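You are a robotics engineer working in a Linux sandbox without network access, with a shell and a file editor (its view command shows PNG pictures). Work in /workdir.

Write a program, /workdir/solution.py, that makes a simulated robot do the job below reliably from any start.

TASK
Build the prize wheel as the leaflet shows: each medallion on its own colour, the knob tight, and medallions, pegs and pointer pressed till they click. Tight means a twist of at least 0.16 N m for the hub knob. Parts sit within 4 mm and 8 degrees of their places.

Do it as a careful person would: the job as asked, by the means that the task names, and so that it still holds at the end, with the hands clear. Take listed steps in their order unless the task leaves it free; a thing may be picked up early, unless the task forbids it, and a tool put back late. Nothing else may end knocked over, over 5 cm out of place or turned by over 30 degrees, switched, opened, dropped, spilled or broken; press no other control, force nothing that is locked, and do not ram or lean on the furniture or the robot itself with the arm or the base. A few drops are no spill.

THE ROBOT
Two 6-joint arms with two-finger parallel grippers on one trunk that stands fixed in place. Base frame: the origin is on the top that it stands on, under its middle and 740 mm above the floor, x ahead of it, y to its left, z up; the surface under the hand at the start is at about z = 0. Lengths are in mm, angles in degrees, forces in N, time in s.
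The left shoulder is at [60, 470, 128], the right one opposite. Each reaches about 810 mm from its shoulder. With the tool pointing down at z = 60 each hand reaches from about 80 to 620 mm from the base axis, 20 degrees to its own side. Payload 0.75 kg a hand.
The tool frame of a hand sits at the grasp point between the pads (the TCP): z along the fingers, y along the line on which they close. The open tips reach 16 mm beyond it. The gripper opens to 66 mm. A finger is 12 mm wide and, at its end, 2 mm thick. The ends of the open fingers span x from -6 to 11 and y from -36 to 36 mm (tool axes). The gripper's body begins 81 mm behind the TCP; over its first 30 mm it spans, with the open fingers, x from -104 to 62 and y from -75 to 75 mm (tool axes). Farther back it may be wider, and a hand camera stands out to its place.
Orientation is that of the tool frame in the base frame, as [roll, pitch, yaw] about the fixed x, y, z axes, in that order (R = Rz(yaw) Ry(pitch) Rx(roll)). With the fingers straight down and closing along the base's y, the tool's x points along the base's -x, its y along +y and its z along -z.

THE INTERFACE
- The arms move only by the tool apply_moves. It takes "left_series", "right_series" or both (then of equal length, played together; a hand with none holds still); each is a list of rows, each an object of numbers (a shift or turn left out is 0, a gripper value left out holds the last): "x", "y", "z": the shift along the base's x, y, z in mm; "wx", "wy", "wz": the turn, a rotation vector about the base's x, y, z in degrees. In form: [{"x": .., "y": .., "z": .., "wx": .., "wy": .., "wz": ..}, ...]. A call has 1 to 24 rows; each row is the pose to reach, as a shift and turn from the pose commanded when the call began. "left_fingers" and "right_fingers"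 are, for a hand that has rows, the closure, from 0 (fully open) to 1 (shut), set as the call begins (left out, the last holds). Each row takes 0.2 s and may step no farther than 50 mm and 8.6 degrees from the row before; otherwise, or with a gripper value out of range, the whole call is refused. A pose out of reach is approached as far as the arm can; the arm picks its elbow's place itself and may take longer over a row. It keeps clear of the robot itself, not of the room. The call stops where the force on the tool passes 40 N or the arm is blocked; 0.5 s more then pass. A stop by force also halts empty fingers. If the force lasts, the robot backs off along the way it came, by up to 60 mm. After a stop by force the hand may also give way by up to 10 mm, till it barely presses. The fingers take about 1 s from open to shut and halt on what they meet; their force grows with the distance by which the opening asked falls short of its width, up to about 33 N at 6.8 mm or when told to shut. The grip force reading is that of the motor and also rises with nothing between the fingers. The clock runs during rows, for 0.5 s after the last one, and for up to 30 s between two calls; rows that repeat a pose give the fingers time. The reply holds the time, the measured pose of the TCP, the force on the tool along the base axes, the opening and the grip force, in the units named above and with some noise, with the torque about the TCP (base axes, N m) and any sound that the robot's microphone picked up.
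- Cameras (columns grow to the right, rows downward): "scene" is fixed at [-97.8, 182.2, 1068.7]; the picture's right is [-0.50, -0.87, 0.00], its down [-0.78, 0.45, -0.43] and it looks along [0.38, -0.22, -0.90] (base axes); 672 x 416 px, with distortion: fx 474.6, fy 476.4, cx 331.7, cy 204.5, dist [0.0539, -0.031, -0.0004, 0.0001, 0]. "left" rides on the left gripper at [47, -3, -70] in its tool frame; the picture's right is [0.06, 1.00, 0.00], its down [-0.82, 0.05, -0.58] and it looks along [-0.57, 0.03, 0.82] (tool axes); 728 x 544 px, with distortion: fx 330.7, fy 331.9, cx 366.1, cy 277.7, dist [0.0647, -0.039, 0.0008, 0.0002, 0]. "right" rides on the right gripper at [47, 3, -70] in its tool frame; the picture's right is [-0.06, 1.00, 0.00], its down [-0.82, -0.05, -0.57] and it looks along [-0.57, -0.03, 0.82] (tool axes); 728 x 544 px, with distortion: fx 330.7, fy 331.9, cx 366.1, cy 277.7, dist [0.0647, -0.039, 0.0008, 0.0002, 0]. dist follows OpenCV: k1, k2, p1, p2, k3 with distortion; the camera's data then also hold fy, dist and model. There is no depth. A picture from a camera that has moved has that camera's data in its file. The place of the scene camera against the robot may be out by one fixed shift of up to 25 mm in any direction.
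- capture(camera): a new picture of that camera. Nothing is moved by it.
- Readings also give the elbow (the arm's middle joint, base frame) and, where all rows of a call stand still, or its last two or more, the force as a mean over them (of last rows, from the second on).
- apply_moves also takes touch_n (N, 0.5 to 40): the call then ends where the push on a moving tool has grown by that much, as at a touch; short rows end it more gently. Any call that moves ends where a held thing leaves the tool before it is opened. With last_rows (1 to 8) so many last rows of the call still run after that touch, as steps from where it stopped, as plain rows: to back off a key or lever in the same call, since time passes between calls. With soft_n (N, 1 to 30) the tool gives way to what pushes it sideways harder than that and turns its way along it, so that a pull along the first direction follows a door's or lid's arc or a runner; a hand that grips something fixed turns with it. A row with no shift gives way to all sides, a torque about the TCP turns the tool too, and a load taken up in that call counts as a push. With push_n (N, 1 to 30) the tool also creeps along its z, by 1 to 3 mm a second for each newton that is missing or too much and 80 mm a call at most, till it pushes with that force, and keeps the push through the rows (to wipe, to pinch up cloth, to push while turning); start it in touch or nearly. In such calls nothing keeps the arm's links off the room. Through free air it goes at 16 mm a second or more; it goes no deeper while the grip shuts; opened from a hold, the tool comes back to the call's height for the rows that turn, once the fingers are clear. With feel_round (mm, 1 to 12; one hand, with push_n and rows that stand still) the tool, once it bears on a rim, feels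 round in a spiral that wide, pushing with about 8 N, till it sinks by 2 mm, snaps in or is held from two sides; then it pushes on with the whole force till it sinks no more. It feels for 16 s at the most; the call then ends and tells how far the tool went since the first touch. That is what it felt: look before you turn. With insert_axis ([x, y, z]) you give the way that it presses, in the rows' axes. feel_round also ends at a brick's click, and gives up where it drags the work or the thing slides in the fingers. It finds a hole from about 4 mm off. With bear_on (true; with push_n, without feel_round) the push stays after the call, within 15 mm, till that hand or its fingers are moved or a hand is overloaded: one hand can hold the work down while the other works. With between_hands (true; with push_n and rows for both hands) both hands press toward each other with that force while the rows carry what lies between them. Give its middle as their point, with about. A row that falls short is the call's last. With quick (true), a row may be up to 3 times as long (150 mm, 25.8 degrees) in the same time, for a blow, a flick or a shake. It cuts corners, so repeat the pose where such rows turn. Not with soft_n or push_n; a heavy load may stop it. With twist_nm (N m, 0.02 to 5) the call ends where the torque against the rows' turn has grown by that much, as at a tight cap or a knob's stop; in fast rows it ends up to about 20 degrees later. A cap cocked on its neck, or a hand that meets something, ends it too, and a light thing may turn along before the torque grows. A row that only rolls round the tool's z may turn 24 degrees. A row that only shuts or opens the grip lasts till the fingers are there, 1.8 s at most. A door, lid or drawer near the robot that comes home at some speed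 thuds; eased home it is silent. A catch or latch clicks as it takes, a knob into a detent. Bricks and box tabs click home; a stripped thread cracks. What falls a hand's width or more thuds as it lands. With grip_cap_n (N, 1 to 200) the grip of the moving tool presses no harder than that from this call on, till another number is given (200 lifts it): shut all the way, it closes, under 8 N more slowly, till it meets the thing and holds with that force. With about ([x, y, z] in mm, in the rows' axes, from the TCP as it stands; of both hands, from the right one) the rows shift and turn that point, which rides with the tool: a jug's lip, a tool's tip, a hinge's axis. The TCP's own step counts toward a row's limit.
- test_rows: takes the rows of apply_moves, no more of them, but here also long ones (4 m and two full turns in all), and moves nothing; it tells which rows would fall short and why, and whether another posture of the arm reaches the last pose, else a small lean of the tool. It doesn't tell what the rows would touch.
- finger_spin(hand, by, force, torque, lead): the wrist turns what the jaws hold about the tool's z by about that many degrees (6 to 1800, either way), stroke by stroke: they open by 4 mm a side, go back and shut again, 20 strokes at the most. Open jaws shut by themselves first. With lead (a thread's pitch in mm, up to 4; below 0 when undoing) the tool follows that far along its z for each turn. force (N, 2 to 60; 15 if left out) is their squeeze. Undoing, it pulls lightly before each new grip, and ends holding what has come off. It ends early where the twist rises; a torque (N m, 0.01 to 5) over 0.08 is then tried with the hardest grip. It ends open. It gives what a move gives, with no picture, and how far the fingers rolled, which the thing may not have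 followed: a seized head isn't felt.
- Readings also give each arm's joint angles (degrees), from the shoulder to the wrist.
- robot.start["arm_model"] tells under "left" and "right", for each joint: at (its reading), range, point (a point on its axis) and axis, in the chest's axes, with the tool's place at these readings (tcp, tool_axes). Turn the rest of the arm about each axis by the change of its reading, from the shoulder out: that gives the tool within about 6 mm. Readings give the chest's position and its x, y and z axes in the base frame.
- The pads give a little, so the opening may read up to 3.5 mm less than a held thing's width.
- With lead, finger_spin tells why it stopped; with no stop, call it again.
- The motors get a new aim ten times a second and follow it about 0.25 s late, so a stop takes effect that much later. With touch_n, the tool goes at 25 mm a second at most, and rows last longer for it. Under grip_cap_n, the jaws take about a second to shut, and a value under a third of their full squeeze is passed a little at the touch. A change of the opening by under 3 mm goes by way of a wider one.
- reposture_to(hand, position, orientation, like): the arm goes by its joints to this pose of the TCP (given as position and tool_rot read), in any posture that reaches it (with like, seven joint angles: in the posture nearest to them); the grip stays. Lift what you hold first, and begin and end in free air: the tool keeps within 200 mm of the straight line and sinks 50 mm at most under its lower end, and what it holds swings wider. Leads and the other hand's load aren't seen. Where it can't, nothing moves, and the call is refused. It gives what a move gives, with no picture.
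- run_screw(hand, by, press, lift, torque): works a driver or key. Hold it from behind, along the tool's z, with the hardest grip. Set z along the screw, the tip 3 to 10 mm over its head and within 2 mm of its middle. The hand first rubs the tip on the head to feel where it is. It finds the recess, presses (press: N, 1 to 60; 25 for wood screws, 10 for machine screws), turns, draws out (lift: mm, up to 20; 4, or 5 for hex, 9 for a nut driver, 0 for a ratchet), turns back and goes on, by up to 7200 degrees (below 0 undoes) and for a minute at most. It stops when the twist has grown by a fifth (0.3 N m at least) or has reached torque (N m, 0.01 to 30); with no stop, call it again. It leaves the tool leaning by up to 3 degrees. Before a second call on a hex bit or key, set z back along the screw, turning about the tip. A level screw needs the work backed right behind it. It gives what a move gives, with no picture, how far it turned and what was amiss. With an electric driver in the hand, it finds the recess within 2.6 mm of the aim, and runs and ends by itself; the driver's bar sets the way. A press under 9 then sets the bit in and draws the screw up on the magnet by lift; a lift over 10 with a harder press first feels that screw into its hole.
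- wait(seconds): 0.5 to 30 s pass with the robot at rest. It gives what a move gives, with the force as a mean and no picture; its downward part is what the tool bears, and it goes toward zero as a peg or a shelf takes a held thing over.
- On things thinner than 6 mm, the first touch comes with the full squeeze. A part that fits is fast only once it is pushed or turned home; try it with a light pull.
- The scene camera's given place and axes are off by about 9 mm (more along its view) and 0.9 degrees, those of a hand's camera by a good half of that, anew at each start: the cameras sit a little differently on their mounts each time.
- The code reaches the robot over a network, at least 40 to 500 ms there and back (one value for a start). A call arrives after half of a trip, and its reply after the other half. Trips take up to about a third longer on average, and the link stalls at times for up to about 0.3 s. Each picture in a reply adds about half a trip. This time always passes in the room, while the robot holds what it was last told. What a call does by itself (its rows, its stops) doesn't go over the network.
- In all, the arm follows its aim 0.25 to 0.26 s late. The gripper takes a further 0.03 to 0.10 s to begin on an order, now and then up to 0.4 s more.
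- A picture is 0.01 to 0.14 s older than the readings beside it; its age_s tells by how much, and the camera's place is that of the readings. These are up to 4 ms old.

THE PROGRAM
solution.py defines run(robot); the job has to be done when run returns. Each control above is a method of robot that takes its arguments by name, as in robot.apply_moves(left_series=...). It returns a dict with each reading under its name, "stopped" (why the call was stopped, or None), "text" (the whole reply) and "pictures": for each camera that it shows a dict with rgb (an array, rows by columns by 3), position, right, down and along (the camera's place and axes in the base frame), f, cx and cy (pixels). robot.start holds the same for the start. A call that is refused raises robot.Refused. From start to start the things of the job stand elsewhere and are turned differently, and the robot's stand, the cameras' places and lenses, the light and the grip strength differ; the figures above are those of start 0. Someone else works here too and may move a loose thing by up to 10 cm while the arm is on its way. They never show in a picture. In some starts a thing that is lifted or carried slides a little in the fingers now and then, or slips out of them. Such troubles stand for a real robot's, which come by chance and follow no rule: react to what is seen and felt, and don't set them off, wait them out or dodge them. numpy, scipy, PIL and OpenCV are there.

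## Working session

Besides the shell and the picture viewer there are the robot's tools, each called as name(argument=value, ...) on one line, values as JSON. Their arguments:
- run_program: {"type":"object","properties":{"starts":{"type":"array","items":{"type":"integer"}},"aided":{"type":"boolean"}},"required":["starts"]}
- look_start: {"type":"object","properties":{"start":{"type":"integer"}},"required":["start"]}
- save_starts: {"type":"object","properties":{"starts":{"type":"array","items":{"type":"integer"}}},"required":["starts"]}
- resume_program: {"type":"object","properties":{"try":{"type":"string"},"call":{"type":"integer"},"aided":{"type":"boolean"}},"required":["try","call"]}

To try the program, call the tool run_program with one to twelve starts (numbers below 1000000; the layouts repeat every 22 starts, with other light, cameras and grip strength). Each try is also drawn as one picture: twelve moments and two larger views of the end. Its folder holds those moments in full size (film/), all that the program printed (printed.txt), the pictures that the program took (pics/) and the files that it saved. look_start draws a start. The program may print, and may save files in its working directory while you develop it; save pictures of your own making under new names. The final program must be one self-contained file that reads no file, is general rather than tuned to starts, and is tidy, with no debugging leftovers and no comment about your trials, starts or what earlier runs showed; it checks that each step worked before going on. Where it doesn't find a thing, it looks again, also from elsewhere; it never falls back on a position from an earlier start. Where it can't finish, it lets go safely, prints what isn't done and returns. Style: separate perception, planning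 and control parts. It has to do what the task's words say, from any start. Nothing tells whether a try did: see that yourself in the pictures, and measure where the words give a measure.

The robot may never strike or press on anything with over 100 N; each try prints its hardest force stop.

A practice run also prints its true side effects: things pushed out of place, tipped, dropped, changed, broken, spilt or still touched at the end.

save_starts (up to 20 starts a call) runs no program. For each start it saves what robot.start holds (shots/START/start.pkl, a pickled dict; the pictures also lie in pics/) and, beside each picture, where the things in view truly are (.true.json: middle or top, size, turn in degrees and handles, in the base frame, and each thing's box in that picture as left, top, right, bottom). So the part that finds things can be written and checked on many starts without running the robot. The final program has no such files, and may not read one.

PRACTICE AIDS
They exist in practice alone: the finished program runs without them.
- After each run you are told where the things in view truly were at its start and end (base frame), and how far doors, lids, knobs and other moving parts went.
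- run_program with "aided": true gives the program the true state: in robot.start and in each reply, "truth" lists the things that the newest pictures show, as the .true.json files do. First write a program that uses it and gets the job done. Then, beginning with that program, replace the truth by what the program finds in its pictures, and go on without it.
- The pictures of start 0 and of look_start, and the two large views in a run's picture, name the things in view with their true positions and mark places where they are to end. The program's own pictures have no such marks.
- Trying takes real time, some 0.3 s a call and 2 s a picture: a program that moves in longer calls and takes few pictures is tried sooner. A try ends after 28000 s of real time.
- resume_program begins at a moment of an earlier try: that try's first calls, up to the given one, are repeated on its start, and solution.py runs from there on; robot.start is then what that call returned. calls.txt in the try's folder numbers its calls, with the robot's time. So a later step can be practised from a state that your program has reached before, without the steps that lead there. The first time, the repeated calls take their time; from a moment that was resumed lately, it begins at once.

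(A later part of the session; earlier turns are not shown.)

```bash
cd /workdir && cat src/d_vision.py
```

```text
# =============================================================================================
# Perception, first part: pictures, and fitting shapes to them.
# =============================================================================================

def tone(rgb):
    """Redness, blueness and brightness, as logarithms, so that light and cast are offsets."""
    logs = np.log(np.asarray(rgb, np.float32) + 10)
    return logs @ np.array([[1, 0, .15], [-1, -1, .15], [0, 1, .15]], np.float32)


def sample(image, pixels, method=cv2.INTER_LINEAR):
    if not pixels.size:
        return np.zeros(pixels.shape[:-1] + image.shape[2:], image.dtype)
    places = np.clip(pixels, -9, 9999).astype(np.float32).reshape(-1, pixels.shape[-2], 2)
    return cv2.remap(image, places, None, method).reshape(pixels.shape[:-1] + image.shape[2:])


class View:
    """A picture freed of distortion, with the pose of its camera."""

    def __init__(self, picture):
        self.focal = np.array([picture["f"], picture.get("fy", picture["f"])])
        self.centre = np.array([picture["cx"], picture["cy"]])
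        matrix = np.r_[np.c_[np.diag(self.focal), self.centre], [[0, 0, 1]]]
        rows, columns = picture["rgb"].shape[:2]
        u, v = cv2.initUndistortRectifyMap(matrix, np.array(picture.get("dist", np.zeros(5))),
                                           None, matrix, (columns, rows), cv2.CV_32FC1)
        self.rgb = cv2.remap(picture["rgb"], u, v, cv2.INTER_CUBIC, None, cv2.BORDER_REPLICATE)
        self.clear = ((u > 2) & (v > 2) & (u < columns - 3) & (v < rows - 3)).astype(np.uint8)
        axes = np.array([picture["right"], picture["down"], picture["along"]]).T
        self.pose = pose(picture["position"], Rotation.from_matrix(axes).as_matrix())
        self.rig = self.joints = None

    @property
    def eye(self):
        return self.pose[:3, 3]

    def project(self, points, camera=None):
        local = carry(inverse(self.pose if camera is None else camera), points)
        return local[..., :2] / np.maximum(local[..., 2:], 1) * self.focal + self.centre

    def shows(self, pixels):
        inside = np.clip(pixels, 0, np.array(self.clear.shape[::-1]) - 1)
        u, v = np.moveaxis(np.round(inside).astype(int), -1, 0)
        return (self.clear[v, u] > 0) & np.all(inside == pixels, -1)

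    def hide(self, outline, margin):
        corners = [np.clip(self.project(outline), -9000, 9000).astype(np.int32)]
        cv2.fillPoly(self.clear, corners, 0)
        cv2.polylines(self.clear, corners, True, 0, 2 * margin)

    def colour(self, points):
        pixels = self.project(points)
        seen = sample(self.rgb, pixels)[self.shows(pixels)]
        return np.median(seen, 0) if len(seen) else np.zeros(3)

    @cached_property
    def wood(self):
        """The tone of the table, which serves as white balance."""
        tones = tone(self.rgb[::4, ::4][self.clear[::4, ::4] > 0])
        red, blue, bright = tones.T
        woody = tones[(red + blue < -.04) & (blue < -.15) & (red > 0) & (bright > 2)]
        return np.median(np.vstack([woody, np.tile([.22, -.36, 2.3], (100, 1))]), 0)

    @cached_property
    def labels(self):
        """For each pixel, 1 + the index of the nearest of TONES; 0 where nothing is seen."""
        tones = tone(cv2.blur(self.rgb, (3, 3))) - np.float32(self.wood)
        misfits = [np.square(tones - np.float32(known)) @ np.float32([1, 1, .5])
                   for known, _ in TONES.values()]
        return (np.argmin(misfits, 0) + 1).astype(np.uint8) * self.clear

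    @cached_property
    def likeness(self):
        """For each colour, a picture of how surely the pixels have it, from 0 to 255."""
        tones, odds = tone(cv2.GaussianBlur(self.rgb, (3, 3), .7)) - np.float32(self.wood), []
        for known, scatter in np.float32(list(TONES.values())):
            misfit = 1 + np.square(tones - known) @ (scatter ** -2 / 6)
            odds.append(1 / (np.square(np.square(misfit)) * scatter.prod()))
        rivals = sum(odds[:3]) + sum(odds[3:]) / 4
        return {name: np.uint8(255 * odd / (.75 * odd + rivals))
                for name, odd in list(zip(TONES, odds))[3:]}

    def across(self, points, along, out):
        """Pixels of edge points, outward normals there, and pixels per mm along those."""
        pixels = self.project(points)
        normals = unit(self.project(points + .1 * along) - pixels)[:, ::-1] * [1, -1]
        scale = 10 * np.sum((self.project(points + .1 * out) - pixels) * normals, 1)
        return pixels, normals * np.where(scale < 0, -1, 1)[:, None], np.abs(scale)


def search(view, shape, frame, covariance):
    """The pose, within an uncertainty, at which a shape's colours agree best with a picture."""
    chance = np.random.default_rng(0)
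    points = np.vstack([spots for spots, _ in shape.patches])
    expected = [list(TONES).index(name) + 1 for spots, name in shape.patches for _ in spots]
    root, best = np.linalg.cholesky(covariance), np.zeros((1, 6))
    for count, spread in ((3000, 1.2), (800, .4), (600, .25), (600, .15), (600, .08), (600, .04)):
        tries = np.vstack([best, chance.choice(best, count) + chance.normal(0, spread, (count, 6))])
        nudges = tries @ root.T
        turns = Rotation.from_rotvec(nudges[:, 3:], degrees=True).as_matrix()
        moved = points @ turns.transpose(0, 2, 1) + nudges[:, None, :3]
        found = sample(view.labels, view.project(carry(frame, moved)), cv2.INTER_NEAREST)
        scores = np.sum(found == expected, 1) / (np.sum(found > 0, 1) + 8)
        scores -= .002 * np.sum(tries ** 2, 1)
        best = tries[np.argsort(-scores)[:20]]
    return frame @ nudge(root @ best[0]), scores.max()


def step(profiles, window):
    """At each place of each profile, the mean after it less the mean before it."""
    total = np.cumsum(profiles, 1)
    rows, places = np.ogrid[:profiles.shape[0], :profiles.shape[1]]
    window = np.reshape(window, (-1, 1))
    at = [total[rows, np.clip(places + shift, 0, profiles.shape[1] - 1)]
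          for shift in (window, 0, -1, -1 - window)]
    return ((at[0] - at[1] - at[2] + at[3]).T / window.T).T


def evidence(view, frame, edges, reach):
    """How much each half pixel across each edge point looks like that edge, from 0 to 1."""
    axes = frame[:3, :3].T
    pixels, normals, scale = view.across(carry(frame, edges.points), edges.along @ axes,
                                         edges.out @ axes)
    steps = np.arange(-2 * reach - 17, 2 * reach + 18) / 2
    places = pixels[:, None] + normals[:, None] * steps[:, None]
    beside = normals[:, None, ::-1] * [1, -1]
    profiles = np.mean([sample(view.rgb, places + beside * d) for d in (-1, 0, 1)], 0)
    wide = np.clip(scale * edges.width * 2, 3, 16).astype(int)
    if edges.paint is None:
        sharp = 200 * length(step(tone(profiles), 2))
        fitting = np.minimum(length(step(tone(profiles), 4)) / .2, 1)
    elif isinstance(edges.paint, str):
        sharp = np.maximum(step(profiles[..., :2].mean(-1), 2), 0)
        fitting = np.clip(step(np.log(profiles[..., :2].mean(-1) + 10), 4) / .35, 0, 1)
    else:
        sharp = length(step(profiles, 2))
        foreign = np.minimum(length(tone(profiles) - tone(edges.paint)[:, None]) / .3, 1)
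        fitting = np.maximum(step(foreign, wide), 0)
    strength = (fitting * sharp / (maximum_filter(sharp, (1, 7)) + 8)) ** 2
    hidden = maximum_filter(~view.shows(places), (1, 7))
    return pixels, normals, np.where(hidden, 0, strength)[:, 17:-17]


@dataclass
class Fit:
    """A fitted pose, what the picture alone tells about it, and how many edge points agree."""
    frame: np.ndarray
    information: np.ndarray
    matched: float
    share: float


def align(view, shape, guess, covariance, reaches, begin=None):
    """Draws a shape's edges to those in a picture, looking ever less far (pixels) for them."""
    frame, prior = guess if begin is None else begin, np.linalg.inv(covariance)
    for reach in reaches:
        edges = shape.edges(view, frame)
        pixels, normals, strength = evidence(view, frame, edges, reach)
        jacobian = np.array([np.sum((view.project(carry(frame @ nudge(d), edges.points)) - pixels)
                                    * normals, 1) * 100 for d in np.eye(6) / 100]).T
        steps, change = np.arange(-2 * reach, 2 * reach + 1) / 2, np.zeros(6)
        pull = prior @ offset(frame, guess)
        for spread in np.repeat([.6, .4, .28], 4) * reach:
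            likely = strength * np.exp(-.5 * ((steps - (jacobian @ change)[:, None]) / spread) ** 2)
            mass = likely.sum(1)
            trust, aim = mass / (mass + .3), likely @ steps / (mass + 1e-9)
            weighted = jacobian.T * trust / (1 + spread) ** 2
            change = np.linalg.solve(weighted @ jacobian + prior, weighted @ aim + pull)
        frame = frame @ nudge(change)
    return Fit(frame, weighted @ jacobian, trust.sum(), trust.sum() / (view.shows(pixels).sum() + 5))


def variances(*deviations):
    return np.diag(np.square(np.hstack(deviations)).astype(float))


def in_sight(view, shape, frame):
    """How many of a shape's edge points lie in a picture."""
    return view.shows(view.project(carry(frame, shape.edges(view, frame).points))).sum()


def recognise(view, shape, guess, covariance):
    """The fit of a large thing near a guess, found by its colours if need be; else None."""
    if in_sight(view, shape, guess) < 60:
        return None
    fits = [align(view, shape, guess, covariance, (8, 4, 3))]
    doubt = np.sqrt(np.trace(covariance[:3, :3]) + 3 * np.trace(covariance[3:, 3:]))
    if doubt > 5 or fits[0].share < .4:
        begin = search(view, shape, guess, covariance + variances(3, 3, 2, .5, .5, .5))[0]
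        fits += [align(view, shape, guess, 4 * covariance, reaches, begin)
                 for reaches in ((16, 8, 4, 3), (6, 4, 3))]
    fit = max(fits, key=lambda fit: fit.matched)
    trace("sight", shape, guess, fit, doubt)  # DEV
    return fit if fit.share > .3 and fit.matched > 30 else None


@dataclass
class Estimate:
    """A pose, the covariance of a nudge of it, and the share of edges that last bore it out."""
    frame: np.ndarray
    covariance: np.ndarray
    share: float = 0.0

    def at(self, place):
        """The estimate of a frame that is fixed to this one."""
        lever = transfer(np.eye(4), place)
        return Estimate(self.frame @ place, lever @ self.covariance @ lever.T, self.share)

    def loosened(self, centre, *deviations):
        """With further doubt, given as a nudge of another frame."""
        lever = transfer(centre, self.frame)
        return replace(self, covariance=self.covariance + lever @ variances(*deviations) @ lever.T)

    def updated(self, fit):
        information = np.linalg.inv(self.covariance) + fit.information
        return Estimate(fit.frame, np.linalg.inv(information), fit.share)

    def refined(self, view, shape, count=6):
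        """With what a picture tells about a small shape, fitted from several first guesses."""
        root = np.linalg.cholesky(self.covariance)
        tries = np.vstack([np.zeros(6), np.random.default_rng(0).normal(0, 1, (count - 1, 6))])
        fits = [align(view, shape, self.frame, self.covariance, (7, 4, 3, 2),
                      self.frame @ nudge(root @ draw)) for draw in tries]
        return self.updated(max(fits, key=lambda fit: fit.matched - np.sum(
            np.linalg.solve(root, offset(self.frame, fit.frame)) ** 2) / 2))


# =============================================================================================
# Perception, second part: where the cameras and the large things truly are.
# =============================================================================================

WOBBLE = (.4, .4, .4, .1, .1, .1)  # how far a calibrated camera's pose errs from picture to picture


class SceneRig:
    """The fixed camera. Its unknowns are a nudge of its given pose."""

    def __init__(self, view):
        self.given = view.pose
        self.values, self.deviations = np.zeros(6), np.array([15, 15, 20, .8, .8, .8])

    def camera(self, joints):
        return self.given @ nudge(self.values)

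    def sensitivity(self, joints):
        return np.eye(6)


class HandRig:
    """An arm with its camera. Unknown are each joint's offset and give, and the camera's seat."""

    def __init__(self, linkage, mount):
        self.linkage, self.given = linkage, mount
        self.values = np.zeros(18)
        self.deviations = np.array([2.5, 1, 1, 4, 2, 2.5,
                                    .01, .3, .3, .3, .3, .01,
                                    4, 4, 8, .5, .5, .5])

    @property
    def mount(self):
        return self.given @ nudge(self.values[12:])

    def error(self, joints):
        """The true joint angles less their readings."""
        return self.values[:6] + self.values[6:12] * self.linkage.burden(joints)

    def camera(self, joints):
        """The camera's pose at these readings; without readings, its pose on the tool."""
        if joints is None:
            return self.mount
        return self.linkage.tool(joints + self.error(joints)) @ self.mount

    def sensitivity(self, joints):
        """The nudge of the camera for a unit change of each unknown."""
        if joints is None:
            return np.eye(18)[12:]
        motion = transfer(np.eye(4), self.mount) @ self.linkage.jacobian(joints + self.values[:6])
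        return np.hstack([motion, motion * self.linkage.burden(joints), np.eye(6)])


class Landmark:
    """A thing of known shape. Its unknowns are a nudge of a first guess at its pose."""

    def __init__(self, shape, guess, deviations):
        self.shape, self.guess = shape, guess
        self.values, self.deviations = np.zeros(6), np.array(deviations, float)

    @property
    def frame(self):
        return self.guess @ nudge(self.values)


class Calibration:
    """Finds the unknowns of rigs and landmarks that best explain all sightings."""

    def __init__(self):
        self.slots, self.sightings = {}, []
        self.covariance = np.zeros((0, 0))

    def add(self, unknown):
        first = len(self.covariance)
        self.slots[unknown] = slice(first, first + len(unknown.values))
        self.covariance = block_diag(self.covariance, variances(unknown.deviations))
        return unknown

    def begin(self, view):
        """Finds the large things in the scene camera's picture, and returns them as landmarks."""
        self.add(view.rig)
        marks = []
        for shape, at, yaw, turn in ((BASE, (320, 50, 0), -90, 10),
                                     (PARTS_TRAY, (320, -250, 0), -90, 10),
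                                     (WHEEL, (320, 330, 4), -90, 70), (WHEEL_TRAY, None, 0, 25),
                                     (LEAFLET, (500, 50, 0), 0, 5)):
            spread, at = (80, at) if at else (8, marks[-1].frame[:3, 3] * [1, 1, 0])
            frame, _ = search(view, shape, level(at, yaw), variances(spread, spread, .01, .01, .01, turn))
            marks.append(self.add(Landmark(shape, level([*frame[:2, 3], at[2]], heading(frame[:, 0])),
                                           [30, 30, .2, .03, .03, 6])))
            self.sight(view, marks[-1])
        return marks

    def predict(self, rig, joints, landmark):
        """The landmark's pose in the camera's frame, and its nudge for each unknown."""
        relative = inverse(rig.camera(joints)) @ landmark.frame
        jacobian = np.zeros((6, len(self.covariance)))
        jacobian[:, self.slots[landmark]] = np.eye(6)
        jacobian[:, self.slots[rig]] = -transfer(np.eye(4), relative) @ rig.sensitivity(joints)
        return relative, jacobian

    def note(self, view, joints, landmark, fit, wobble):
        relative = inverse(view.pose) @ fit.frame
        information = np.linalg.solve(np.eye(6) + fit.information @ wobble, fit.information)
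        self.sightings.append((view.rig, joints, landmark, relative, information))
        self.solve()
        view.pose = view.rig.camera(view.joints)

    def sight(self, view, landmark):
        """Looks for a landmark about where it should be, and learns from it if it is there."""
        relative, jacobian = self.predict(view.rig, view.joints, landmark)
        lever = transfer(np.eye(4), relative)
        wobble = lever @ variances(WOBBLE) @ lever.T
        covariance = jacobian @ self.covariance @ jacobian.T + 4 * wobble
        fit = recognise(view, landmark.shape, landmark.frame, covariance)
        if fit:
            self.note(view, view.joints, landmark, fit, wobble)
        return fit

    def sight_fingers(self, view, opening):
        """Learns how the camera sits on the hand from the fingers in its picture."""
        rig = view.rig
        lever = transfer(rig.mount, np.eye(4))
        covariance = lever @ variances(1.5 * rig.deviations[12:]) @ lever.T
        guess = view.pose @ inverse(rig.given)
        fit = max((align(view, Fingers(opening), guess, covariance, (50, 24, 12, 6, 3),
                         shifted(guess, view.pose[:3, 2] * depth))
                   for depth in (-18, -9, 0, 9, 18)), key=lambda fit: fit.matched)
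        trace("fingers", view, fit)  # DEV
        if fit.share > .55:
            tool = self.add(Landmark(None, np.eye(4), [.2, .2, .2, .1, .1, .1]))
            self.note(view, None, tool, fit, np.zeros((6, 6)))
        return fit.share > .55

    def solve(self):
        prior = np.hstack([unknown.deviations for unknown in self.slots]) ** -2.0
        for stage in range(4):
            normal = np.diag(prior)
            pull = -prior * np.hstack([unknown.values for unknown in self.slots])
            for rig, joints, landmark, seen, information in self.sightings:
                relative, jacobian = self.predict(rig, joints, landmark)
                miss = offset(relative, seen)
                weight = 1 / (1 + miss @ information @ miss / 15) if stage else 1
                normal += weight * jacobian.T @ information @ jacobian
                pull += weight * jacobian.T @ information @ miss
            self.covariance = np.linalg.inv(normal)
            for unknown, slot in self.slots.items():
                unknown.values = unknown.values + self.covariance[slot] @ pull
```

```bash
cd /workdir && cat src/e_parts.py src/f_bench.py
```

```text
# =============================================================================================
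# Perception, third part: finding the small parts.
# =============================================================================================

def resting(kind, middle, yaw, tilt):
    """The pose of a part that stands (tilt 0), lies (90) or is upside down (180) on a spot."""
    rise = kind.radius if tilt == 90 else kind.height / 2
    return level(middle + UP * rise, yaw) @ pose(axes=rot([0, tilt, 0])) @ pose(-UP * kind.height / 2)


def match(view, kind, frame, shifts):
    """How well a picture shows a part at a pose after each shift, from 0 to 1.

    The part's colour has to fill its outline, and to end there in an edge on every side."""
    eye, middle = carry(inverse(frame), view.eye), carry(frame, UP * kind.height / 2)
    moves = (view.project(middle + shifts) - view.project(middle))[:, None]
    scores, sides = [], []
    for rows, (corners, colour) in zip(kind.outlines(eye, 2.5), kind.solids):
        if rows.shape[1]:
            pixels, normals, _ = view.across(carry(frame, rows[0]), *(rows[1:] @ frame[:3, :3].T))
            normals *= max(view.focal[0] / length(eye) / 1.4, 1)
            core = (pixels + view.project(carry(frame, corners.mean(0)))) / 2
            inner, outer = (tone(sample(view.rgb, pixels + d * normals + moves)) for d in (-2, 1))
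            inside, outside = (sample(view.likeness[colour], places + moves) / np.float32(255)
                               for places in (core, pixels + 3 * normals))
            scores.append([np.minimum(length(inner - outer) / .18, 1) * (1 - .6 * outside), inside])
            sides.append(np.maximum(unit(normals) @ spokes(8)[:, :2].T, 0) ** 4 + 1e-3)
    (edge, inside), sides = np.dstack(scores), np.vstack(sides)
    return np.prod(edge @ sides / sides.sum(0), 1) ** (1 / 8) * np.minimum(.25 + inside.mean(1), 1)


def locate(views, kind, frame, reach):
    """The best score over several pictures, and the pose for it, within `reach` on the level."""
    steps = np.arange(-reach, reach + .1, 1.25)
    shifts, scores = grid(steps, steps), []
    for view in views:
        score = match(view, kind, frame, shifts).reshape(len(steps), -1)
        scores.append((.2 * score + .8 * maximum_filter(score, 3)).ravel())
    scores = np.sum(scores, 0) / (len(views) + .2)
    return scores.max(), shifted(frame, shifts[scores.argmax()])


def visible(view, points, space):
    """Which points a picture shows from near enough, with nothing large in the way."""
    sights = view.eye - points
    seen = view.shows(view.project(points)) & (length(sights) < 400) & (unit(sights)[:, 2] > .45)
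    for way in (6, 16, 32, 60, 100):
        seen[seen] = space.distance((points + unit(sights) * way)[seen]) > 0
    return seen


def identify(views, kind, spot, reach):
    """The best score and pose for a part near a spot on the floor, however it rests there."""
    found = []
    for tilts, weight in (((0,), 1), ((90, 180), .9)):
        for tilt in tilts:
            for yaw in range(0, 360, 15 if tilt == 90 or kind is POINTER else 360):
                score, frame = locate(views, kind, resting(kind, spot, yaw, tilt), reach)
                found.append((score * weight, frame))
        best = max(found, key=lambda option: option[0])
        if not .15 < best[0] < .7 or kind in (POINTER, BEARING):
            break
    return best


def blobs(views, kind, cells, seen):
    """The cells of a 4 mm map above which a patch of a part's colour stands out, best first."""
    points, strength = cells.reshape(-1, 3), 0
    for rise in (min(kind.radius, .6 * kind.height), .7 * kind.height):
        total = np.zeros(len(points))
        for view, shown in zip(views, seen):
            pixels = view.project(points[shown] + UP * rise)
            total[shown] += sample(view.likeness[kind.solids[0][1]], pixels)
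        layer = (total / (np.sum(seen, 0) + .3) / 255).reshape(cells.shape[:2])
        for size in (.8, 1.6, 3.2):
            strength = np.maximum(strength, gaussian_filter(layer, size) - gaussian_filter(layer, 4 * size))
    peaks = (strength == maximum_filter(strength, 5)) & (strength > .2)
    return cells[peaks][np.argsort(-strength[peaks])]


@dataclass(eq=False)
class Thing:
    """Something on the table, with the score of its detection."""
    shape: object
    frame: np.ndarray
    score: float = 1.0

    @property
    def middle(self):
        return carry(self.frame, UP * self.shape.height / 2)


def detect(views, kinds, cells, space):
    """Whatever looks like one of the parts on a map of the floor."""
    seen = [visible(view, cells.reshape(-1, 3) + 9 * UP, space) for view in views]
    for kind in kinds:
        for spot in blobs(views, kind, cells, seen)[:30 if kind is PEG else 14]:
            around = spot + lathe((kind.radius, 8), (kind.radius, kind.height))[::4]
            useful = sorted((view for view in views if visible(view, around, space).mean() > .8),
                            key=lambda view: length(view.eye - spot))[:4]
            if useful:
                score, frame = identify(useful, kind, spot, 15 if kind is KNOB else 7.5)
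                if score > .33 and space.distance(carry(frame, kind.corners) + 3 * UP).min() > -3:
                    yield Thing(kind, frame, score)


def distinct(things):
    """The things, best first, without those that overlap a better one."""
    kept = []
    for thing in sorted(things, key=lambda thing: -thing.score):
        if all(length((thing.middle - other.middle)[:2]) > .9 * (thing.shape.radius + other.shape.radius)
               for other in kept):
            kept.append(thing)
    return kept


# =============================================================================================
# Perception, fourth part: what is known about the bench and about the part in the hand.
# =============================================================================================

class Setback(Exception):
    """A step did not go as planned."""


class Space:
    """The table and the obstacles on it, given as pairs of a frame and its blocks."""

    def __init__(self, groups):
        rows = [(inverse(frame @ block.frame @ pose(UP * block.height / 2))[:3],
                 (block.half_x, block.half_y, block.height / 2), block.corner)
                for frame, blocks in groups for block in blocks]
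        self.frames, self.halves, self.corners = map(np.float32, zip(*rows))

    def distance(self, points, stretch=1):
        """From each point to the nearest obstacle, negative inside, with heights stretched."""
        beyond = np.abs(self.frames[..., :3] @ np.float32(points).T + self.frames[..., 3:])
        x, y, z = (beyond - self.halves[..., None]).transpose(1, 0, 2)
        corner = self.corners[:, None]
        aside = self.joined(x + corner, y + corner) - corner
        return np.minimum(self.joined(aside, z * stretch).min(0), points[:, 2] * stretch)

    @staticmethod
    def joined(a, b):
        return np.where(np.minimum(a, b) > 0, np.sqrt(a * a + b * b), np.maximum(a, b))

    def clearance(self, tool, body, stretch=1):
        """The least distance to a body on the tool, given as rows of point and radius."""
        return np.min(self.distance(carry(tool, body[:, :3]), stretch) - body[:, 3])


@dataclass(eq=False)
class Seat:
    """The place of a part on its holder, the base or the wheel."""
    kind: Kind
    holder: Thing
    place: np.ndarray
    entry: float  # how far above its place the part begins to fit closely
    guides: list  # shapes on the holder, with their places, that show where the seat is
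    lead: float = 0.0  # how far a thinner tip stands out above the entry
    lean: float = 20.0  # the hand's best lean
    clicks: bool = False
    filled: bool = False

    @property
    def frame(self):
        return self.holder.frame @ self.place

    def expected(self):
        turn = 3 if isinstance(self.holder.shape, Wheel) else 1
        return Estimate(self.holder.frame, variances(3, 3, 1.5, .5, .5, turn)).at(self.place)

    def sighted(self, view, estimate):
        """An estimate of the seat with what a picture adds; its share is 0 if that is nothing.

        A piece of the base's outline can mislead, so a surprise there needs a guide's support."""
        holder = replace(estimate, share=0).loosened(view.pose, WOBBLE).at(inverse(self.place))
        fit = recognise(view, self.holder.shape, holder.frame, holder.covariance)
        if fit:
            found, supported = self.guided(view, holder.updated(fit))
            surprise = length(gap(found.frame, estimate.frame)[:3])
            if supported or surprise < 3 or isinstance(self.holder.shape, Wheel):
                return found
        return self.guided(view, holder)[0]

    def guided(self, view, holder):
        """The seat's estimate from its holder's and from the guides, and whether any was seen."""
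        supported = False
        for shape, place in self.guides:
            guide = holder.at(place).loosened(holder.frame @ place, .5, .5, .3, .1, .1, .1)
            if in_sight(view, shape, guide.frame) > 60:
                guide = guide.refined(view, shape, 10)
                trace("guide", shape, view, guide, holder.at(place))  # DEV
                if guide.share > .35:
                    holder, supported = guide.at(inverse(place)), True
        return holder.at(self.place), supported


class Bench:
    """The large things, the loose parts, and the seats in the leaflet's steps."""

    def __init__(self, things, shoulders):
        self.base, self.tray, self.wheel, self.wheel_tray, self.leaflet = self.large = things
        self.shoulders, self.candidates = shoulders, [self.wheel]
        self.robot = [drum((0, 0, 0), 48, 130), drum((0, 0, 0), 35, 600)]
        for foot in shoulders * [1, 1, 0]:
            self.robot += [drum(foot, 108, 22), drum(foot, 72, 160)]
        self.unseen = [Block(np.eye(4), 900, 900, SPACER.height)]  # till the parts are found
        axle, sockets = (AXLE, AXLE_AT), [pose(top - 8 * UP) for top in WHEEL.sockets]
        self.steps = [
            [Seat(BEARING, self.base, AXLE_AT, 42, [axle], lead=10)],
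            [Seat(WHEEL, self.base, shifted(AXLE_AT, 12 * UP), 30, [(BEARING, AXLE_AT), axle],
                  lead=10, lean=0)],
            [Seat(KNOB, self.wheel, pose(33 * UP), 7, [], lean=0)],
            [Seat(kind, self.wheel, pose(top - 7 * UP), 7, [], clicks=True)
             for kind, top in zip(MEDALLIONS, WHEEL.rings)],
            [Seat(PEG, self.wheel, place, 8, [(SOCKET, place)], clicks=True) for place in sockets],
            [Seat(SPACER, self.base, POST_AT, 68, [(POST, POST_AT)], lead=1)],
            [Seat(POINTER, self.base, POST_AT @ level(58 * UP, 180), 10, [(SPACER, POST_AT)],
                  lead=1, lean=10, clicks=True)]]
        self.seats = sum(self.steps, [])

    @property
    def mounted(self):
        return self.steps[1][0].filled

    @property
    def handles(self):
        """The fitted medallions, by which the wheel can be turned."""
        return [seat for seat in self.seats if seat.filled and seat.kind in MEDALLIONS]

    @property
    def parts(self):
        """Of each kind, the likeliest candidates: as many as are still to be fitted."""
        wanted = [seat.kind for seat in self.seats if not seat.filled]
        ranked = sorted(self.candidates, key=lambda part: -part.score)
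        return [part for kind in dict.fromkeys(wanted)
                for part in [part for part in ranked if part.shape is kind][:wanted.count(kind)]]

    @property
    def scatter(self):
        """The area about the parts tray and the base, in which the parts are looked for first."""
        return Area(self.tray.frame[:3, 3] + [-10, 80, 0], 290, 390)

    def space(self, without=()):
        things = [thing for thing in dict.fromkeys(self.large + self.parts) if thing not in without]
        return Space([(np.eye(4), self.robot + self.unseen)]
                     + [(thing.frame, thing.shape.blocks) for thing in things]
                     + [(seat.frame, seat.kind.blocks) for seat in self.seats
                        if seat.filled and seat.kind is not WHEEL])

    def floor(self, points):
        """The points moved up or down to the surface on which a part would rest there."""
        heights = np.zeros(len(points))
        for plate in (self.tray, self.wheel_tray, self.base):
            local = np.abs(carry(inverse(plate.frame), points))
            heights[np.all(local[:, :2] < plate.shape.size[:2], 1)] = plate.shape.floor
        if self.mounted:
            hub = self.wheel.frame[:3, 3]
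            heights[length((points - hub)[:, :2]) < WHEEL.RADIUS] = hub[2] + 8
        return np.c_[points[:, :2], heights]

    def move(self, thing, frame):
        """Notes where a large thing lies; the base and the wheel on it move together."""
        frame = level([*frame[:2, 3], thing.frame[2, 3]], heading(frame[:, 0]))
        if self.mounted and thing is self.base:
            self.wheel.frame = frame @ inverse(thing.frame) @ self.wheel.frame
        if self.mounted and thing is self.wheel:
            self.base.frame = shifted(self.base.frame, gap(frame, thing.frame)[:3])
        thing.frame = frame

    def review(self, view, held=None):
        """Follows the large things in the scene camera's picture. Tells if one was moved."""
        moved = False
        for thing in self.large:
            near, far = (recognise(view, thing.shape, thing.frame, variances(way, way, 1, .1, .1, turn))
                         for way, turn in ((2, 1), (50, 90 if thing is self.wheel else 15)))
            fit = far if far and (not near or far.matched > 1.2 * near.matched) else near
            if fit and thing is not held:
                change = gap(fit.frame, thing.frame)
                if length(change[:2]) + abs(change[5]) > 7:
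                    moved = True
                    self.move(thing, fit.frame)
        return moved

    def fill(self, seat, part):
        seat.filled = True
        self.candidates.remove(part)
        if seat.holder is self.wheel:
            self.wheel.shape = Wheel([(carry(other.place, UP * other.kind.height), other.kind.radius + 1)
                                      for other in self.seats
                                      if other.filled and other.holder is self.wheel])

    def take_stock(self, views, area):
        """Puts what the pictures show in an area in place of the candidates there."""
        wanted, self.unseen = {seat.kind for seat in self.seats if not seat.filled}, []
        space = self.space([part for part in self.candidates if part is not self.wheel])
        cells = area.cells(4)
        cells = self.floor(cells.reshape(-1, 3)).reshape(cells.shape)
        found = list(detect(views, [kind for kind in KINDS if kind in wanted], cells, space))
        for part in self.candidates:
            shown = sum(visible(view, part.middle[None], space)[0] for view in views)
            if part is self.wheel or shown < 2 or not area.holds(part.middle):
                found.append(part)
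        self.candidates = distinct(found)


@dataclass
class Area:
    """A rectangle of the table."""
    middle: np.ndarray
    half_x: float
    half_y: float

    def cells(self, pitch):
        xs, ys = (np.arange(-half, half + 1, pitch) for half in (self.half_x, self.half_y))
        return (grid(xs, ys) + [*self.middle[:2], 0]).reshape(len(xs), len(ys), 3)

    def holds(self, point):
        return np.all(np.abs(point - self.middle)[:2] + 10 < (self.half_x, self.half_y))


def examined(view, part, floor):
    """A close look at a part that rests on a spot of the floor: its estimate, or None."""
    if part.shape is WHEEL:
        guess = Estimate(part.frame, variances(4, 4, 2, .7, .7, 4))
        fit = recognise(view, WHEEL, guess.frame, guess.covariance)
        return fit and guess.updated(fit)
    score, frame = identify([view], part.shape, floor, 10)
    tilt = 1 if abs(frame[2, 2]) > .9 else 7
    guess = Estimate(frame, np.eye(6) / 100).loosened(
        pose(carry(frame, UP * part.shape.height / 2)), 1.5, 1.5, 1.2, tilt, tilt, 7)
    estimate = guess.refined(view, part.shape, 10)
    trace("examined", part, view, score, estimate)  # DEV
    return estimate if score > .35 and score + estimate.share > .85 else None


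class Hold:
    """How a part sits in the fingers: its pose in the tool frame."""

    SEATED = (.8, .3, .8, .7, 3, 2)
    SLIPPED = (4, .3, 4, 1, 12, 6)

    def __init__(self, part, grasp, frame):
        self.part, self.grasp, self.arm = part, grasp, grasp.arm
        axis, pinched = frame[:3, 2], carry(frame, UP * part.shape.pinch)
        clamped = turned(frame, swing(axis, axis * [1, 0, 1]), pinched)
        self.guess = self.frame = shifted(clamped, pinched * [0, -1, 0])

    @property
    def firm(self):
        return -4.5 < self.arm.opening - 2 * self.part.shape.radius < 2

    @property
    def load(self):
        corners = carry(self.frame, self.part.shape.corners[::3])
        return np.c_[corners, np.zeros(len(corners))]

    def bringing(self, tool, target):
        """The pose near `tool` in which the hand has the part at a target."""
        return brought(tool, tool @ self.frame, target, self.part.shape)

    def sight(self, view):
        """Measures the part in a picture, then hides it there."""
        tool, kind = self.arm.tool, self.part.shape
        guess = Estimate(tool @ self.guess, np.eye(6) / 100)
        seated, slipped = (guess.loosened(tool @ pose(GRIP), doubt).refined(view, kind, count)
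                           for doubt, count in ((self.SEATED, 4), (self.SLIPPED, 16)))
        trace("hold", self, view, seated, slipped)  # DEV
        self.frame = inverse(tool) @ seated.frame
        if slipped.share > seated.share + .1:
            self.guess = self.frame = inverse(tool) @ slipped.frame
        eye = carry(inverse(tool @ self.frame), view.eye)
        for corners, _ in kind.solids:
            outline = silhouette(corners, eye, unit(corners.mean(0) - eye), 40)[0]
            view.hide(carry(tool @ self.frame, outline), 2)
```

```bash
cd /workdir && cat src/g_planning.py src/h_control.py
```

```text
# =============================================================================================
# Planning, first part: paths and viewpoints.
# =============================================================================================

@lru_cache
def hand_body(opening):
    """Balls that stand for the fingers, the gripper with its cameras, and the wrist."""
    balls = []
    for back in (0, 4, 9, 15, 22, 30, 40, 52, 68):
        half, inner = 5 + .366 * min(back, 60), opening / 2 + .1 * back
        outer = opening / 2 + 2 + .455 * min(back, 60)
        section = [(x * half, inner) for x in (-1, -.5, 0, .5, 1)]
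        section += [(x * (5 + .2 * back), outer) for x in (-1, 0, 1)]
        balls += [(PAD + x, y * side, TIP - back, back / 20) for x, y in section for side in (1, -1)]
    balls += [(*p, 7) for p in grid((-35, -10, 15), np.linspace(-72, 72, 7), -84)]
    balls += [(*p, 7) for p in grid((38, 59), np.linspace(-72, 72, 7), -84)]
    balls += [(*p, 7) for p in grid((-101, -70), (-25, 0, 25), -84)]
    balls += [(*p, 7) for p in grid((-101, 59), (-40, 0, 40), -125)]
    return np.array(balls + [(47, 0, -72, 14), (0, 0, -150, 45), (0, 0, -200, 50)])


def line(start, goal, stride, turn=5.0):
    """Evenly spaced poses on the straight way from one pose to another."""
    way = gap(goal, start)
    count = int(np.ceil(max(length(way[:3]) / stride, length(way[3:]) / turn, 1)))
    return [pose(start[:3, 3] + way[:3] * share, rot(way[3:] * share) @ start[:3, :3])
            for share in np.arange(1, count + 1) / count]


def joint_line(linkage, start, goal, stride=42.0, turn=7.0):
    speeds = np.array([linkage.jacobian(joints) @ (goal - start)
                       for joints in np.linspace(start, goal, 3)])
    count = max(length(speeds[:, :3]).max() / stride, length(speeds[:, 3:]).max() / turn,
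                np.abs(goal - start).max() / (1.7 * turn), 1)
    return list(np.linspace(start, goal, int(np.ceil(count)) + 1)[1:])


def raised(linkage, joints, height):
    """The joints with the tool at least so high, drawn back where the arm is too short."""
    tool = linkage.tool(joints)
    rise = max(height - tool[2, 3], 0)
    upright = linkage.solve(shifted(tool, UP * rise), 4)
    if upright is not None and np.abs(upright - joints).max() < 45:
        return upright
    return joints - np.array([0, 1, .3, 0, 0, 0]) * rise / 11


def route(linkage, start, goal, space, body):
    """A path of joint angles that passes over the obstacles, no higher than it must."""
    def through(stops, *pace):
        return [joints for a, b in zip(stops, stops[1:]) if np.abs(a - b).max() > 1e-3
                for joints in joint_line(linkage, a, b, *pace)] or [goal]

    def spare(joints):
        tool = linkage.tool(joints)
        wanted = min(22, *(room - 2 + .2 * length(tool[:3, 3] - end) for end, room in ends))
        return space.clearance(tool, body) - wanted

    ends = [(tool[:3, 3], space.clearance(tool, body)) for tool in map(linkage.tool, (start, goal))]
    options = []
    for height in (0, 80, 110, 150, 200, 260):
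        stops = [start, raised(linkage, start, height), raised(linkage, goal, height), goal]
        folded = np.r_[(start[0] + goal[0]) / 2, REST[1:5], (start[5] + goal[5]) / 2]
        for stops in [stops] + [stops[:2] + [folded] + stops[2:]] * (height > 150):
            options.append((min(map(spare, through(stops, 18))), through(stops)))
            if options[-1][0] >= 0:
                return options[-1][1]
    return max(options, key=lambda option: option[0])[1]


def shortfall(value, wanted, scale):
    return (max(wanted - value, 0) / scale) ** 2


def strain(linkage, tool):
    """How awkward a pose is: forearm rolled, hand spun far, wrist or elbow nearly straight, or
    the hand close to its own shoulder."""
    joints = linkage.solve(tool, 6)
    if joints is None or joints[4] < 12:
        return np.inf
    hand = carry(tool, hand_body(40)[::3, :3]) - linkage.shoulder
    room = np.min(length(hand[:, :2]) + np.maximum(hand[:, 2] - 60, 0))
    return ((joints[3] / 120) ** 2 + (joints[5] / 350) ** 2 + shortfall(joints[4], 30, 20)
            + shortfall(joints[2], 45, 30) + shortfall(room, 118, 14))


def vantages(rig, targets, space, distances, count, seed):
    """Random postures, well clear of everything, from which the camera sees some target."""
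    chance, body, found = np.random.default_rng(seed), hand_body(WIDE_OPEN), []
    sight = rig.mount[:3, :3] @ unit(np.array([0, -.38, 1]))
    for target in chance.choice(targets, 8 * count):
        yaw = heading(target - rig.linkage.shoulder)
        axes = (hand_axes(yaw, chance.uniform(-22, 28)) @ rot([chance.normal(0, 8), 0, 0])
                @ rot([0, 0, chance.normal(0, 45)]))
        reach = rig.mount[:3, 3] + sight * chance.uniform(*distances)
        tool = pose(target - axes @ reach, axes)
        wrist = carry(tool, [0, 0, -rig.linkage.hand]) - rig.linkage.shoulder
        if length(wrist[:2]) > 160 and strain(rig.linkage, tool) < .35 and space.clearance(tool, body) > 45:
            found.append(rig.linkage.solve(tool))
        if len(found) == count:
            break
    return found


def in_picture(camera, points):
    """Which points a hand camera at this pose has in view, past its open fingers."""
    x, y, depth = carry(inverse(camera), points).T
    x, y = np.abs(x) / np.maximum(depth, 1), y / np.maximum(depth, 1)
    return (y > -.68) & (y < .45) & np.where(y < -.3, x < .9, x < .3 + .25 * y)


def cover(rig, cells, space, seed):
    """Few postures whose pictures show each cell of the table twice, from near and apart."""
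    postures = vantages(rig, cells, space, (200, 290), 250, seed)
    cameras = [rig.linkage.tool(joints) @ rig.mount for joints in postures]
    sights = np.array([camera[:3, 3] - cells for camera in cameras]).reshape(-1, len(cells), 3)
    useful = (length(sights) < 350) & (unit(sights)[..., 2] > .55)
    useful &= np.array([in_picture(camera, cells) for camera in cameras], bool).reshape(useful.shape)
    needed, chosen = np.full(len(cells), 2), []
    while postures and np.max(useful @ needed) > len(cells) / 60:
        best = np.argmax(useful @ needed)
        chosen.append(postures[best])
        needed = np.maximum(needed - useful[best], 0)
        useful &= ~(useful[best] & (np.sum(unit(sights) * unit(sights[best]), -1) > .96))
    return chosen


def tour(start, postures):
    """The postures in an order that keeps the ways short."""
    left = list(postures)
    while left:
        start = left.pop(int(np.argmin([length(joints - start) for joints in left])))
        yield start


# =============================================================================================
# Planning, second part: grasps, and the way of a part to its seat.
# =============================================================================================

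HOVER = 45  # how far above a grasp the hand first looks at the part
STANDOFF = 7  # how far above a seat's entry a part is lined up
FORK = 42  # the opening with which the fingers pass over a medallion


@dataclass
class Grasp:
    """A pose of a hand at a part. Grasps with the same key hold the part alike."""
    cost: float
    arm: object
    key: tuple
    tool: np.ndarray
    opening: float


def brought(tool, frame, target, kind):
    """Where a tool goes when its part goes from a frame to a target; round parts aren't spun."""
    if kind is POINTER:
        return target @ inverse(frame) @ tool
    tilted = turned(tool, swing(frame[:3, 2], target[:3, 2]), frame[:3, 3])
    return shifted(tilted, target[:3, 3] - frame[:3, 3])


def lookout(tool, seat):
    """The pose from which the camera sees a seat past the part that `tool` would set in it."""
    above = shifted(tool, UP * (seat.entry + seat.lead + STANDOFF))
    return above @ pose((seat.kind.radius + 12) * np.array([-.5, 0, -1.3]))


def lowest(tool, opening):
    return carry(tool, hand_body(round(opening))[:16, :3])[:, 2].min()


def crowding(tool, kind, space):
    """The cost of the neighbours' nearness to a hand at a part, and the opening that suits."""
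    options = []
    for spare in (22, 13, 7):
        opening = round(min(2 * kind.radius + spare, WIDE_OPEN))
        room = space.clearance(tool, hand_body(opening), 4)
        options.append((shortfall(spare, 22, 25) + shortfall(room, 6, 4), opening))
        if room > 5.9:
            break
    return min(options)


class Stop:
    """A pose in which a part rests or is seated, with the best grasp of each key there."""

    ATTITUDES = [(pitch, spin, hand_axes(spin, pitch))
                 for pitch in range(-180, 180, 10) for spin in range(0, 360, 15)]

    def __init__(self, planner, frame, seat=None):
        self.frame, self.seat, self.grasps = frame, seat, {}
        self.onward = 0 if seat else np.inf
        kind = planner.kind
        for cost, arm, key, tool in sorted(self.reachable(planner), key=lambda option: option[0]):
            limit = self.grasps[key].cost if key in self.grasps else 6
            if cost < limit:
                above = lookout(tool, seat) if seat else shifted(tool, UP * HOVER)
                crowded, opening = crowding(tool, kind, planner.space)
                cost += crowded + strain(arm.linkage, above) / 2
                if cost < limit:
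                    self.grasps[key] = Grasp(cost, arm, key, tool, opening)

    def reachable(self, planner):
        kind, seat = planner.kind, self.seat
        floor = carry(self.frame, kind.corners)[:, 2].min()
        for pitch, spin, axes in self.ATTITUDES:
            _, roll, steepness = -self.frame[2, :3] @ axes
            if steepness < .6 or abs(roll) > .52 or seat and kind is KNOB and pitch:
                continue
            tool = self.frame @ pose(UP * kind.pinch, axes) @ pose(-GRIP * [kind is not KNOB, 1, 1])
            tool = shifted(tool, UP * max(floor + 1.5 - lowest(tool, 2 * kind.radius + 7), 0))
            cost = 3 * roll ** 2 + (((pitch - seat.lean) / 45) ** 2 if seat else 1.5 * (1 - steepness))
            if kind is POINTER:
                cost += (wrap(spin - 180) / 400) ** 2
            for arm in planner.arms:
                total = cost + strain(arm.linkage, tool) / 2 + planner.whim(arm, pitch, spin)
                if total < np.inf and seat and kind is KNOB:
                    total += shortfall(-arm.linkage.solve(tool)[5], 140, 60)
                yield total, arm, (arm.side, pitch, spin * (kind is POINTER)), tool


@dataclass
class Leg:
    """One carry of a part: how it is taken, and how and where it is set down."""
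    cost: float
    take: Grasp = None
    give: Grasp = None
    stop: Stop = None


class Planner:
    """Finds a part's way to a seat. Where no one grasp suits both ends, the part is set down
    between, to be grasped anew or by the other hand. After setbacks it tries other grasps."""

    def __init__(self, bench, arms, part, seats, hold, setbacks):
        self.bench, self.arms, self.part, self.seats = bench, arms, part, seats
        self.kind, self.space = part.shape, bench.space([part])
        self.whims = np.random.default_rng(setbacks).uniform(0, .25 * min(setbacks, 6), (2, 60))
        self.start = {hold.grasp.key: hold.grasp} if hold else Stop(self, part.frame).grasps
        self.detour = (3.5 if self.kind is PEG else 1.3) - (.7 * setbacks if hold else 0)

    def whim(self, arm, pitch, spin):
        return self.whims[self.arms.index(arm), [pitch // 10 + 18, spin // 15 + 36]].sum()

    @staticmethod
    def cheapest(grasps, stops):
        legs = (Leg(take.cost + stop.grasps[key].cost + stop.onward, take, stop.grasps[key], stop)
                for stop in stops for key, take in grasps.items() if key in stop.grasps)
        return min(legs, key=lambda leg: leg.cost, default=Leg(np.inf))

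    def goals(self):
        """The seats as stops, each with the turn of the wheel that it needs first."""
        wheel = self.bench.wheel
        present = wheel.frame
        goals = {Stop(self, seat.frame, seat): 0 for seat in self.seats}
        if self.bench.handles and self.seats[0].holder is wheel:
            for shoulder in self.bench.shoulders:
                facing = heading(carry(inverse(present), shoulder))
                turn, seat = min(((wrap(facing - heading(seat.place[:, 3])), seat) for seat in self.seats),
                                 key=lambda option: abs(option[0]))
                wheel.frame = present @ level((0, 0, 0), turn)
                self.space = self.bench.space([self.part])
                stop = Stop(self, seat.frame, seat)
                goals[stop], stop.onward = turn, .4
        wheel.frame = present
        self.space = self.bench.space([self.part])
        return goals

    def spots(self):
        """Free and level spots: one handy for each arm, and two for both."""
        spots = self.bench.floor(grid(range(110, 500, 15), range(-450, 260, 15)))
        spots = spots[(spots[:, 2] < 5) | (spots[:, 2] < 25) & (self.kind is not PEG)]
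        room = np.zeros(len(spots))
        for radius in range(0, 65, 5):
            free = room == radius
            ring = (spots[free, None] + spokes(16) * radius + 4 * UP).reshape(-1, 3)
            even = np.abs(self.space.distance(ring) - 4) < 1 + 99 * (radius > self.kind.radius + 12)
            room[free] += 5 * even.reshape(-1, 16).all(1)
        cramped = np.maximum(self.kind.radius + 40 - room, 0) ** 2 / 2
        reaches = length((spots[:, None] - self.bench.shoulders)[..., :2]).T
        aims = [*np.abs(reaches - 430), *(np.max(reaches.T + bias, 1) for bias in ((40, 0), (0, 40)))]
        return spots[sorted({np.argmin(aim + cramped) for aim in aims})]

    def stages(self):
        if self.kind is WHEEL:  # there is room for it only where it was taken
            return [Stop(self, self.part.frame)]
        poses = [(yaw, 0) for yaw in range(0, 360, 45 if self.kind is POINTER else 360)]
        if self.part.frame[2, 2] < .7:
            poses += [(yaw, 90) for yaw in range(0, 360, 30)]
        return [Stop(self, resting(self.kind, spot, *attitude))
                for spot in self.spots() for attitude in poses]

    def next_leg(self):
        """The first carry of the cheapest way, and the turn of the wheel that it needs first."""
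        goals = self.goals()
        leg = self.cheapest(self.start, goals)
        if leg.cost > self.detour + .2:
            stages = self.stages()
            for stage in stages * 3:
                stage.onward = max(self.detour, .1) + self.cheapest(stage.grasps, [*goals, *stages]).cost
            leg = self.cheapest(self.start, stages if self.detour < 0 else [*goals, *stages])
        if leg.cost == np.inf:
            raise Setback(f"no hand can take the {self.kind.name} to its seat")
        return leg, goals.get(leg.stop, 0)


def fork(bench, arms, turn):
    """An arm, and the pose in the wheel's frame in which its open fingers straddle a medallion
    and can lead it through a turn."""
    options = []
    for arm, seat, spin, lean in itertools.product(arms, bench.handles, (0, 180), (0, 20)):
        axes = hand_axes(heading(seat.place[:, 3]) + spin, lean)
        place = seat.place @ pose(18 * UP, axes) @ pose(-GRIP)
        tools = [bench.wheel.frame @ level(UP * rise, angle) @ place
                 for rise in (0, HOVER) for angle in np.linspace(0, turn + 8 * np.sign(turn), 9)]
        cost = max(strain(arm.linkage, tool) for tool in tools)
        if cost < 3 and np.ptp([arm.linkage.solve(tool)[5] for tool in tools]) < 250:
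            options.append((cost + .3 * (spin == 0), arm, place))
    if not options:
        raise Setback("no hand can turn the wheel")
    return min(options, key=lambda option: option[0])[1:]


# =============================================================================================
# Control, first part: moving one arm.
# =============================================================================================

class Arm:
    """One arm, moved in true (calibrated) coordinates, with its sag and friction allowed for."""

    SAG = np.array([0, 1.02, .58, .5, .5, 0])  # degrees for each unit of burden
    STIFFNESS = 2900  # of the shoulder, in N mm for each degree
    SHOULDER, SPIN = np.eye(6)[[1, 5]]

    def __init__(self, robot, side):
        self.robot, self.side = robot, side
        self.linkage = Linkage(robot.start["arm_model"][side], robot.start["chest position"])
        self.rest = REST + [np.sign(self.linkage.shoulder[1]) * 15, 0, 0, 0, 0, 0]
        self.clicked, self.shakes = False, 0
        self.take(robot.start)
        camera = View(robot.start["pictures"][side]).pose
        self.rig = HandRig(self.linkage, inverse(self.linkage.tool(self.readings)) @ camera)
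        self.command = self.order(self.joints)

    def take(self, reply):
        axes = Rotation.from_euler("xyz", reply[self.side + "_tool_rot"], degrees=True).as_matrix()
        angles = np.array(reply[self.side + "_joint angles"])[Linkage.MOVING] * self.linkage.signs
        self.readings = self.linkage.sharpen(angles, pose(reply[self.side + "_position"], axes))
        self.opening, self.torque = reply[self.side + "_opening"], reply[self.side + "_torque"][2]
        self.clicked |= "snap" in reply["text"]

    @property
    def joints(self):
        return self.readings + self.rig.error(self.readings)

    @property
    def tool(self):
        return self.linkage.tool(self.joints)

    @property
    def tip(self):
        return carry(self.tool, GRIP)

    @property
    def parked(self):
        return np.abs(self.joints - self.rest).max() < 10

    @property
    def reach(self):
        return length((self.tip - self.linkage.shoulder)[:2])

    def friction(self, joints):
        """The degrees by which each joint trails; the shoulder's grow with its load."""
        reach = length((self.linkage.tool(joints)[:3, 3] - self.linkage.shoulder)[:2])
        return np.array([.22, max(reach, 280) / 680, .48, .19, .15, .4])

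    def order(self, joints):
        """The joint angles to command so that the arm balances at the given true ones."""
        return joints - self.rig.error(joints) - self.SAG * self.linkage.burden(joints)

    def posture(self, tool):
        joints = self.linkage.solve(tool)
        if joints is None:
            raise Setback(f"the {self.side} arm does not reach")
        return joints

    def play(self, orders, opening=None, **options):
        """One call of the robot, through commanded joint angles. Returns why it stopped, if so."""
        origin, rows = self.linkage.tool(self.command), [np.zeros(6)]
        for order in orders:
            row = gap(self.linkage.tool(order), origin)
            if length(row[3:] - rows[-1][3:]) > 180:
                row[3:] -= 360 * unit(row[3:])
            rows.append(row)
        options[self.side + "_series"] = [dict(zip(("x", "y", "z", "wx", "wy", "wz"), row.tolist()))
                                          for row in rows[1:]]
        if opening is not None:
            options[self.side + "_fingers"] = float(np.clip(1 - opening / WIDE_OPEN, 0, 1))
        reply = self.robot.apply_moves(**options)
        self.take(reply)
        self.command = self.order(self.joints) if reply["stopped"] else orders[-1]
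        trace("play", self)  # DEV
        if reply["stopped"] and not ("twist_nm" in options and "torque" in reply["stopped"]):
            raise Setback(reply["stopped"])
        return reply["stopped"]

    def follow(self, path, **options):
        """Runs through true joint angles, leading each joint by its friction."""
        orders, lead, last, self.shakes = [self.command], np.zeros(6), self.joints, 0
        for joints in path:
            lead, last = np.clip(lead + (joints - last) / .04, -1, 1), joints
            order = self.order(joints) + self.friction(joints) * lead
            orders += joint_line(self.linkage, orders[-1], order, 48, 8.2)
        for first in range(1, len(orders), 24):
            self.play(orders[first:first + 24], **options)
            lag = gap(self.linkage.tool(self.command), self.linkage.tool(self.order(self.joints)))
            if length(lag[:3]) > 35:
                self.command = self.order(self.joints)
                raise Setback(f"the {self.side} arm was held up")
        trace("follow", self, last)  # DEV

    def shake(self, order):
        """Commands joint angles with a fading tremor, which frees the joints from their friction."""
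        tremor = np.outer([-2.2, 2, -1.8, 1.55, -1.3, 1.1, 0], self.friction(order) * [1, 1, -1, 1, -1, 1])
        self.play(joint_line(self.linkage, self.command, order, 12, 3) + list(order + tremor))

    def settle(self, goal, tolerance=np.inf, point=GRIP):
        """Brings a point of the tool to rest within a tolerance of where it is in a nearby pose."""
        joints, mended = self.posture(goal), np.zeros(6)
        for attempt in range(8):
            self.shake(self.order(joints))
            miss = length((carry(self.tool, point) - carry(goal, point)) * [1, 1, .3])
            trace("settle", carry(self.tool, point) - carry(goal, point))  # DEV
            if attempt > 2 and miss > 3.5:
                self.command = self.command - mended
                raise Setback(f"the {self.side} hand does not get to its place")
            self.shakes += 1
            mending = (self.joints - joints) / min(self.shakes + .6, 5)
            self.command, mended = self.command + mending, mended + mending
            if miss < tolerance * (1 + attempt / 6):
                break

    def travel(self, goal, space, load=np.zeros((0, 4)), **options):
        body = np.vstack([hand_body(round(options.get("opening", self.opening))), load])
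        self.follow(route(self.linkage, self.joints, goal, space, body), **options)

    def glide(self, goal, stride=15.0, **options):
        """Moves the tool straight to a pose."""
        self.follow([self.posture(tool) for tool in line(self.tool, goal, stride)], **options)

    def rise(self, height, **options):
        """Moves the tool straight up, as far as the arm reaches."""
        path = map(self.linkage.solve, line(self.tool, shifted(self.tool, UP * height), 12))
        self.follow([joints for joints in path if joints is not None], **options)

    def over(self, goal, height):
        """The pose, so high over a goal, from which `sink` leads to it."""
        reach = length((carry(goal, GRIP) - self.linkage.shoulder)[:2])
        return self.linkage.tool(self.posture(goal) - self.SHOULDER * np.degrees(height / reach))

    def sink(self, depth, force, free=0.0):
        """Moves the hand down (or up) till it has gone so far, pushes so hard, or something clicks.

        Only the shoulder moves, so friction holds the other joints true. The first `free` mm are
        known to be clear. Returns the way that is left."""
        reach, friction = self.reach, self.friction(self.joints)[1]
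        way, aim, self.clicked = np.sign(depth), self.tip[2] - depth, False
        for _ in range(16):
            left = way * (self.tip[2] - aim)
            push = way * (self.command - self.order(self.joints))[1] - friction
            spare = .2 + force * reach / self.STIFFNESS - max(push, 0)
            trace("sink", left, push * self.STIFFNESS / reach)  # DEV
            if left < .8 or spare < .1 or self.clicked:
                break
            stride = min(np.degrees(left / reach), np.degrees(free / reach) + min(spare, .6))
            turn, free = way * (max(-push, 0) + max(stride, .15)) * self.SHOULDER, 0
            self.play([self.command + turn * share for share in (.33, .66, 1, 1)])
        return left

    def grip(self):
        self.play([self.command], opening=0)
        self.play([self.command] * 2)

    def relax(self):
        """Ceases to push."""
        self.play(joint_line(self.linkage, self.command, self.order(self.joints), 12, 3))

    def release(self, opening):
        self.relax()
        self.play([self.command] * 4, opening=opening)

    def twist(self, angle, pace, **options):
        """Turns the hand clockwise about its own axis, `pace` degrees a row."""
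        turns = np.linspace(0, angle, int(np.ceil(abs(angle) / pace)) + 1)[1:, None]
        return self.play(list(self.command + turns * self.SPIN), **options)

    def look(self):
        view = View(self.robot.capture(camera=self.side)["pictures"][self.side])
        view.rig, view.joints = self.rig, self.readings
        view.pose = self.rig.camera(self.readings)
        trace("look", self, view)  # DEV
        return view

    def mask(self, view):
        for outline in Fingers(self.opening).sides:
            view.hide(carry(self.tool, outline), 3)
        return view
```

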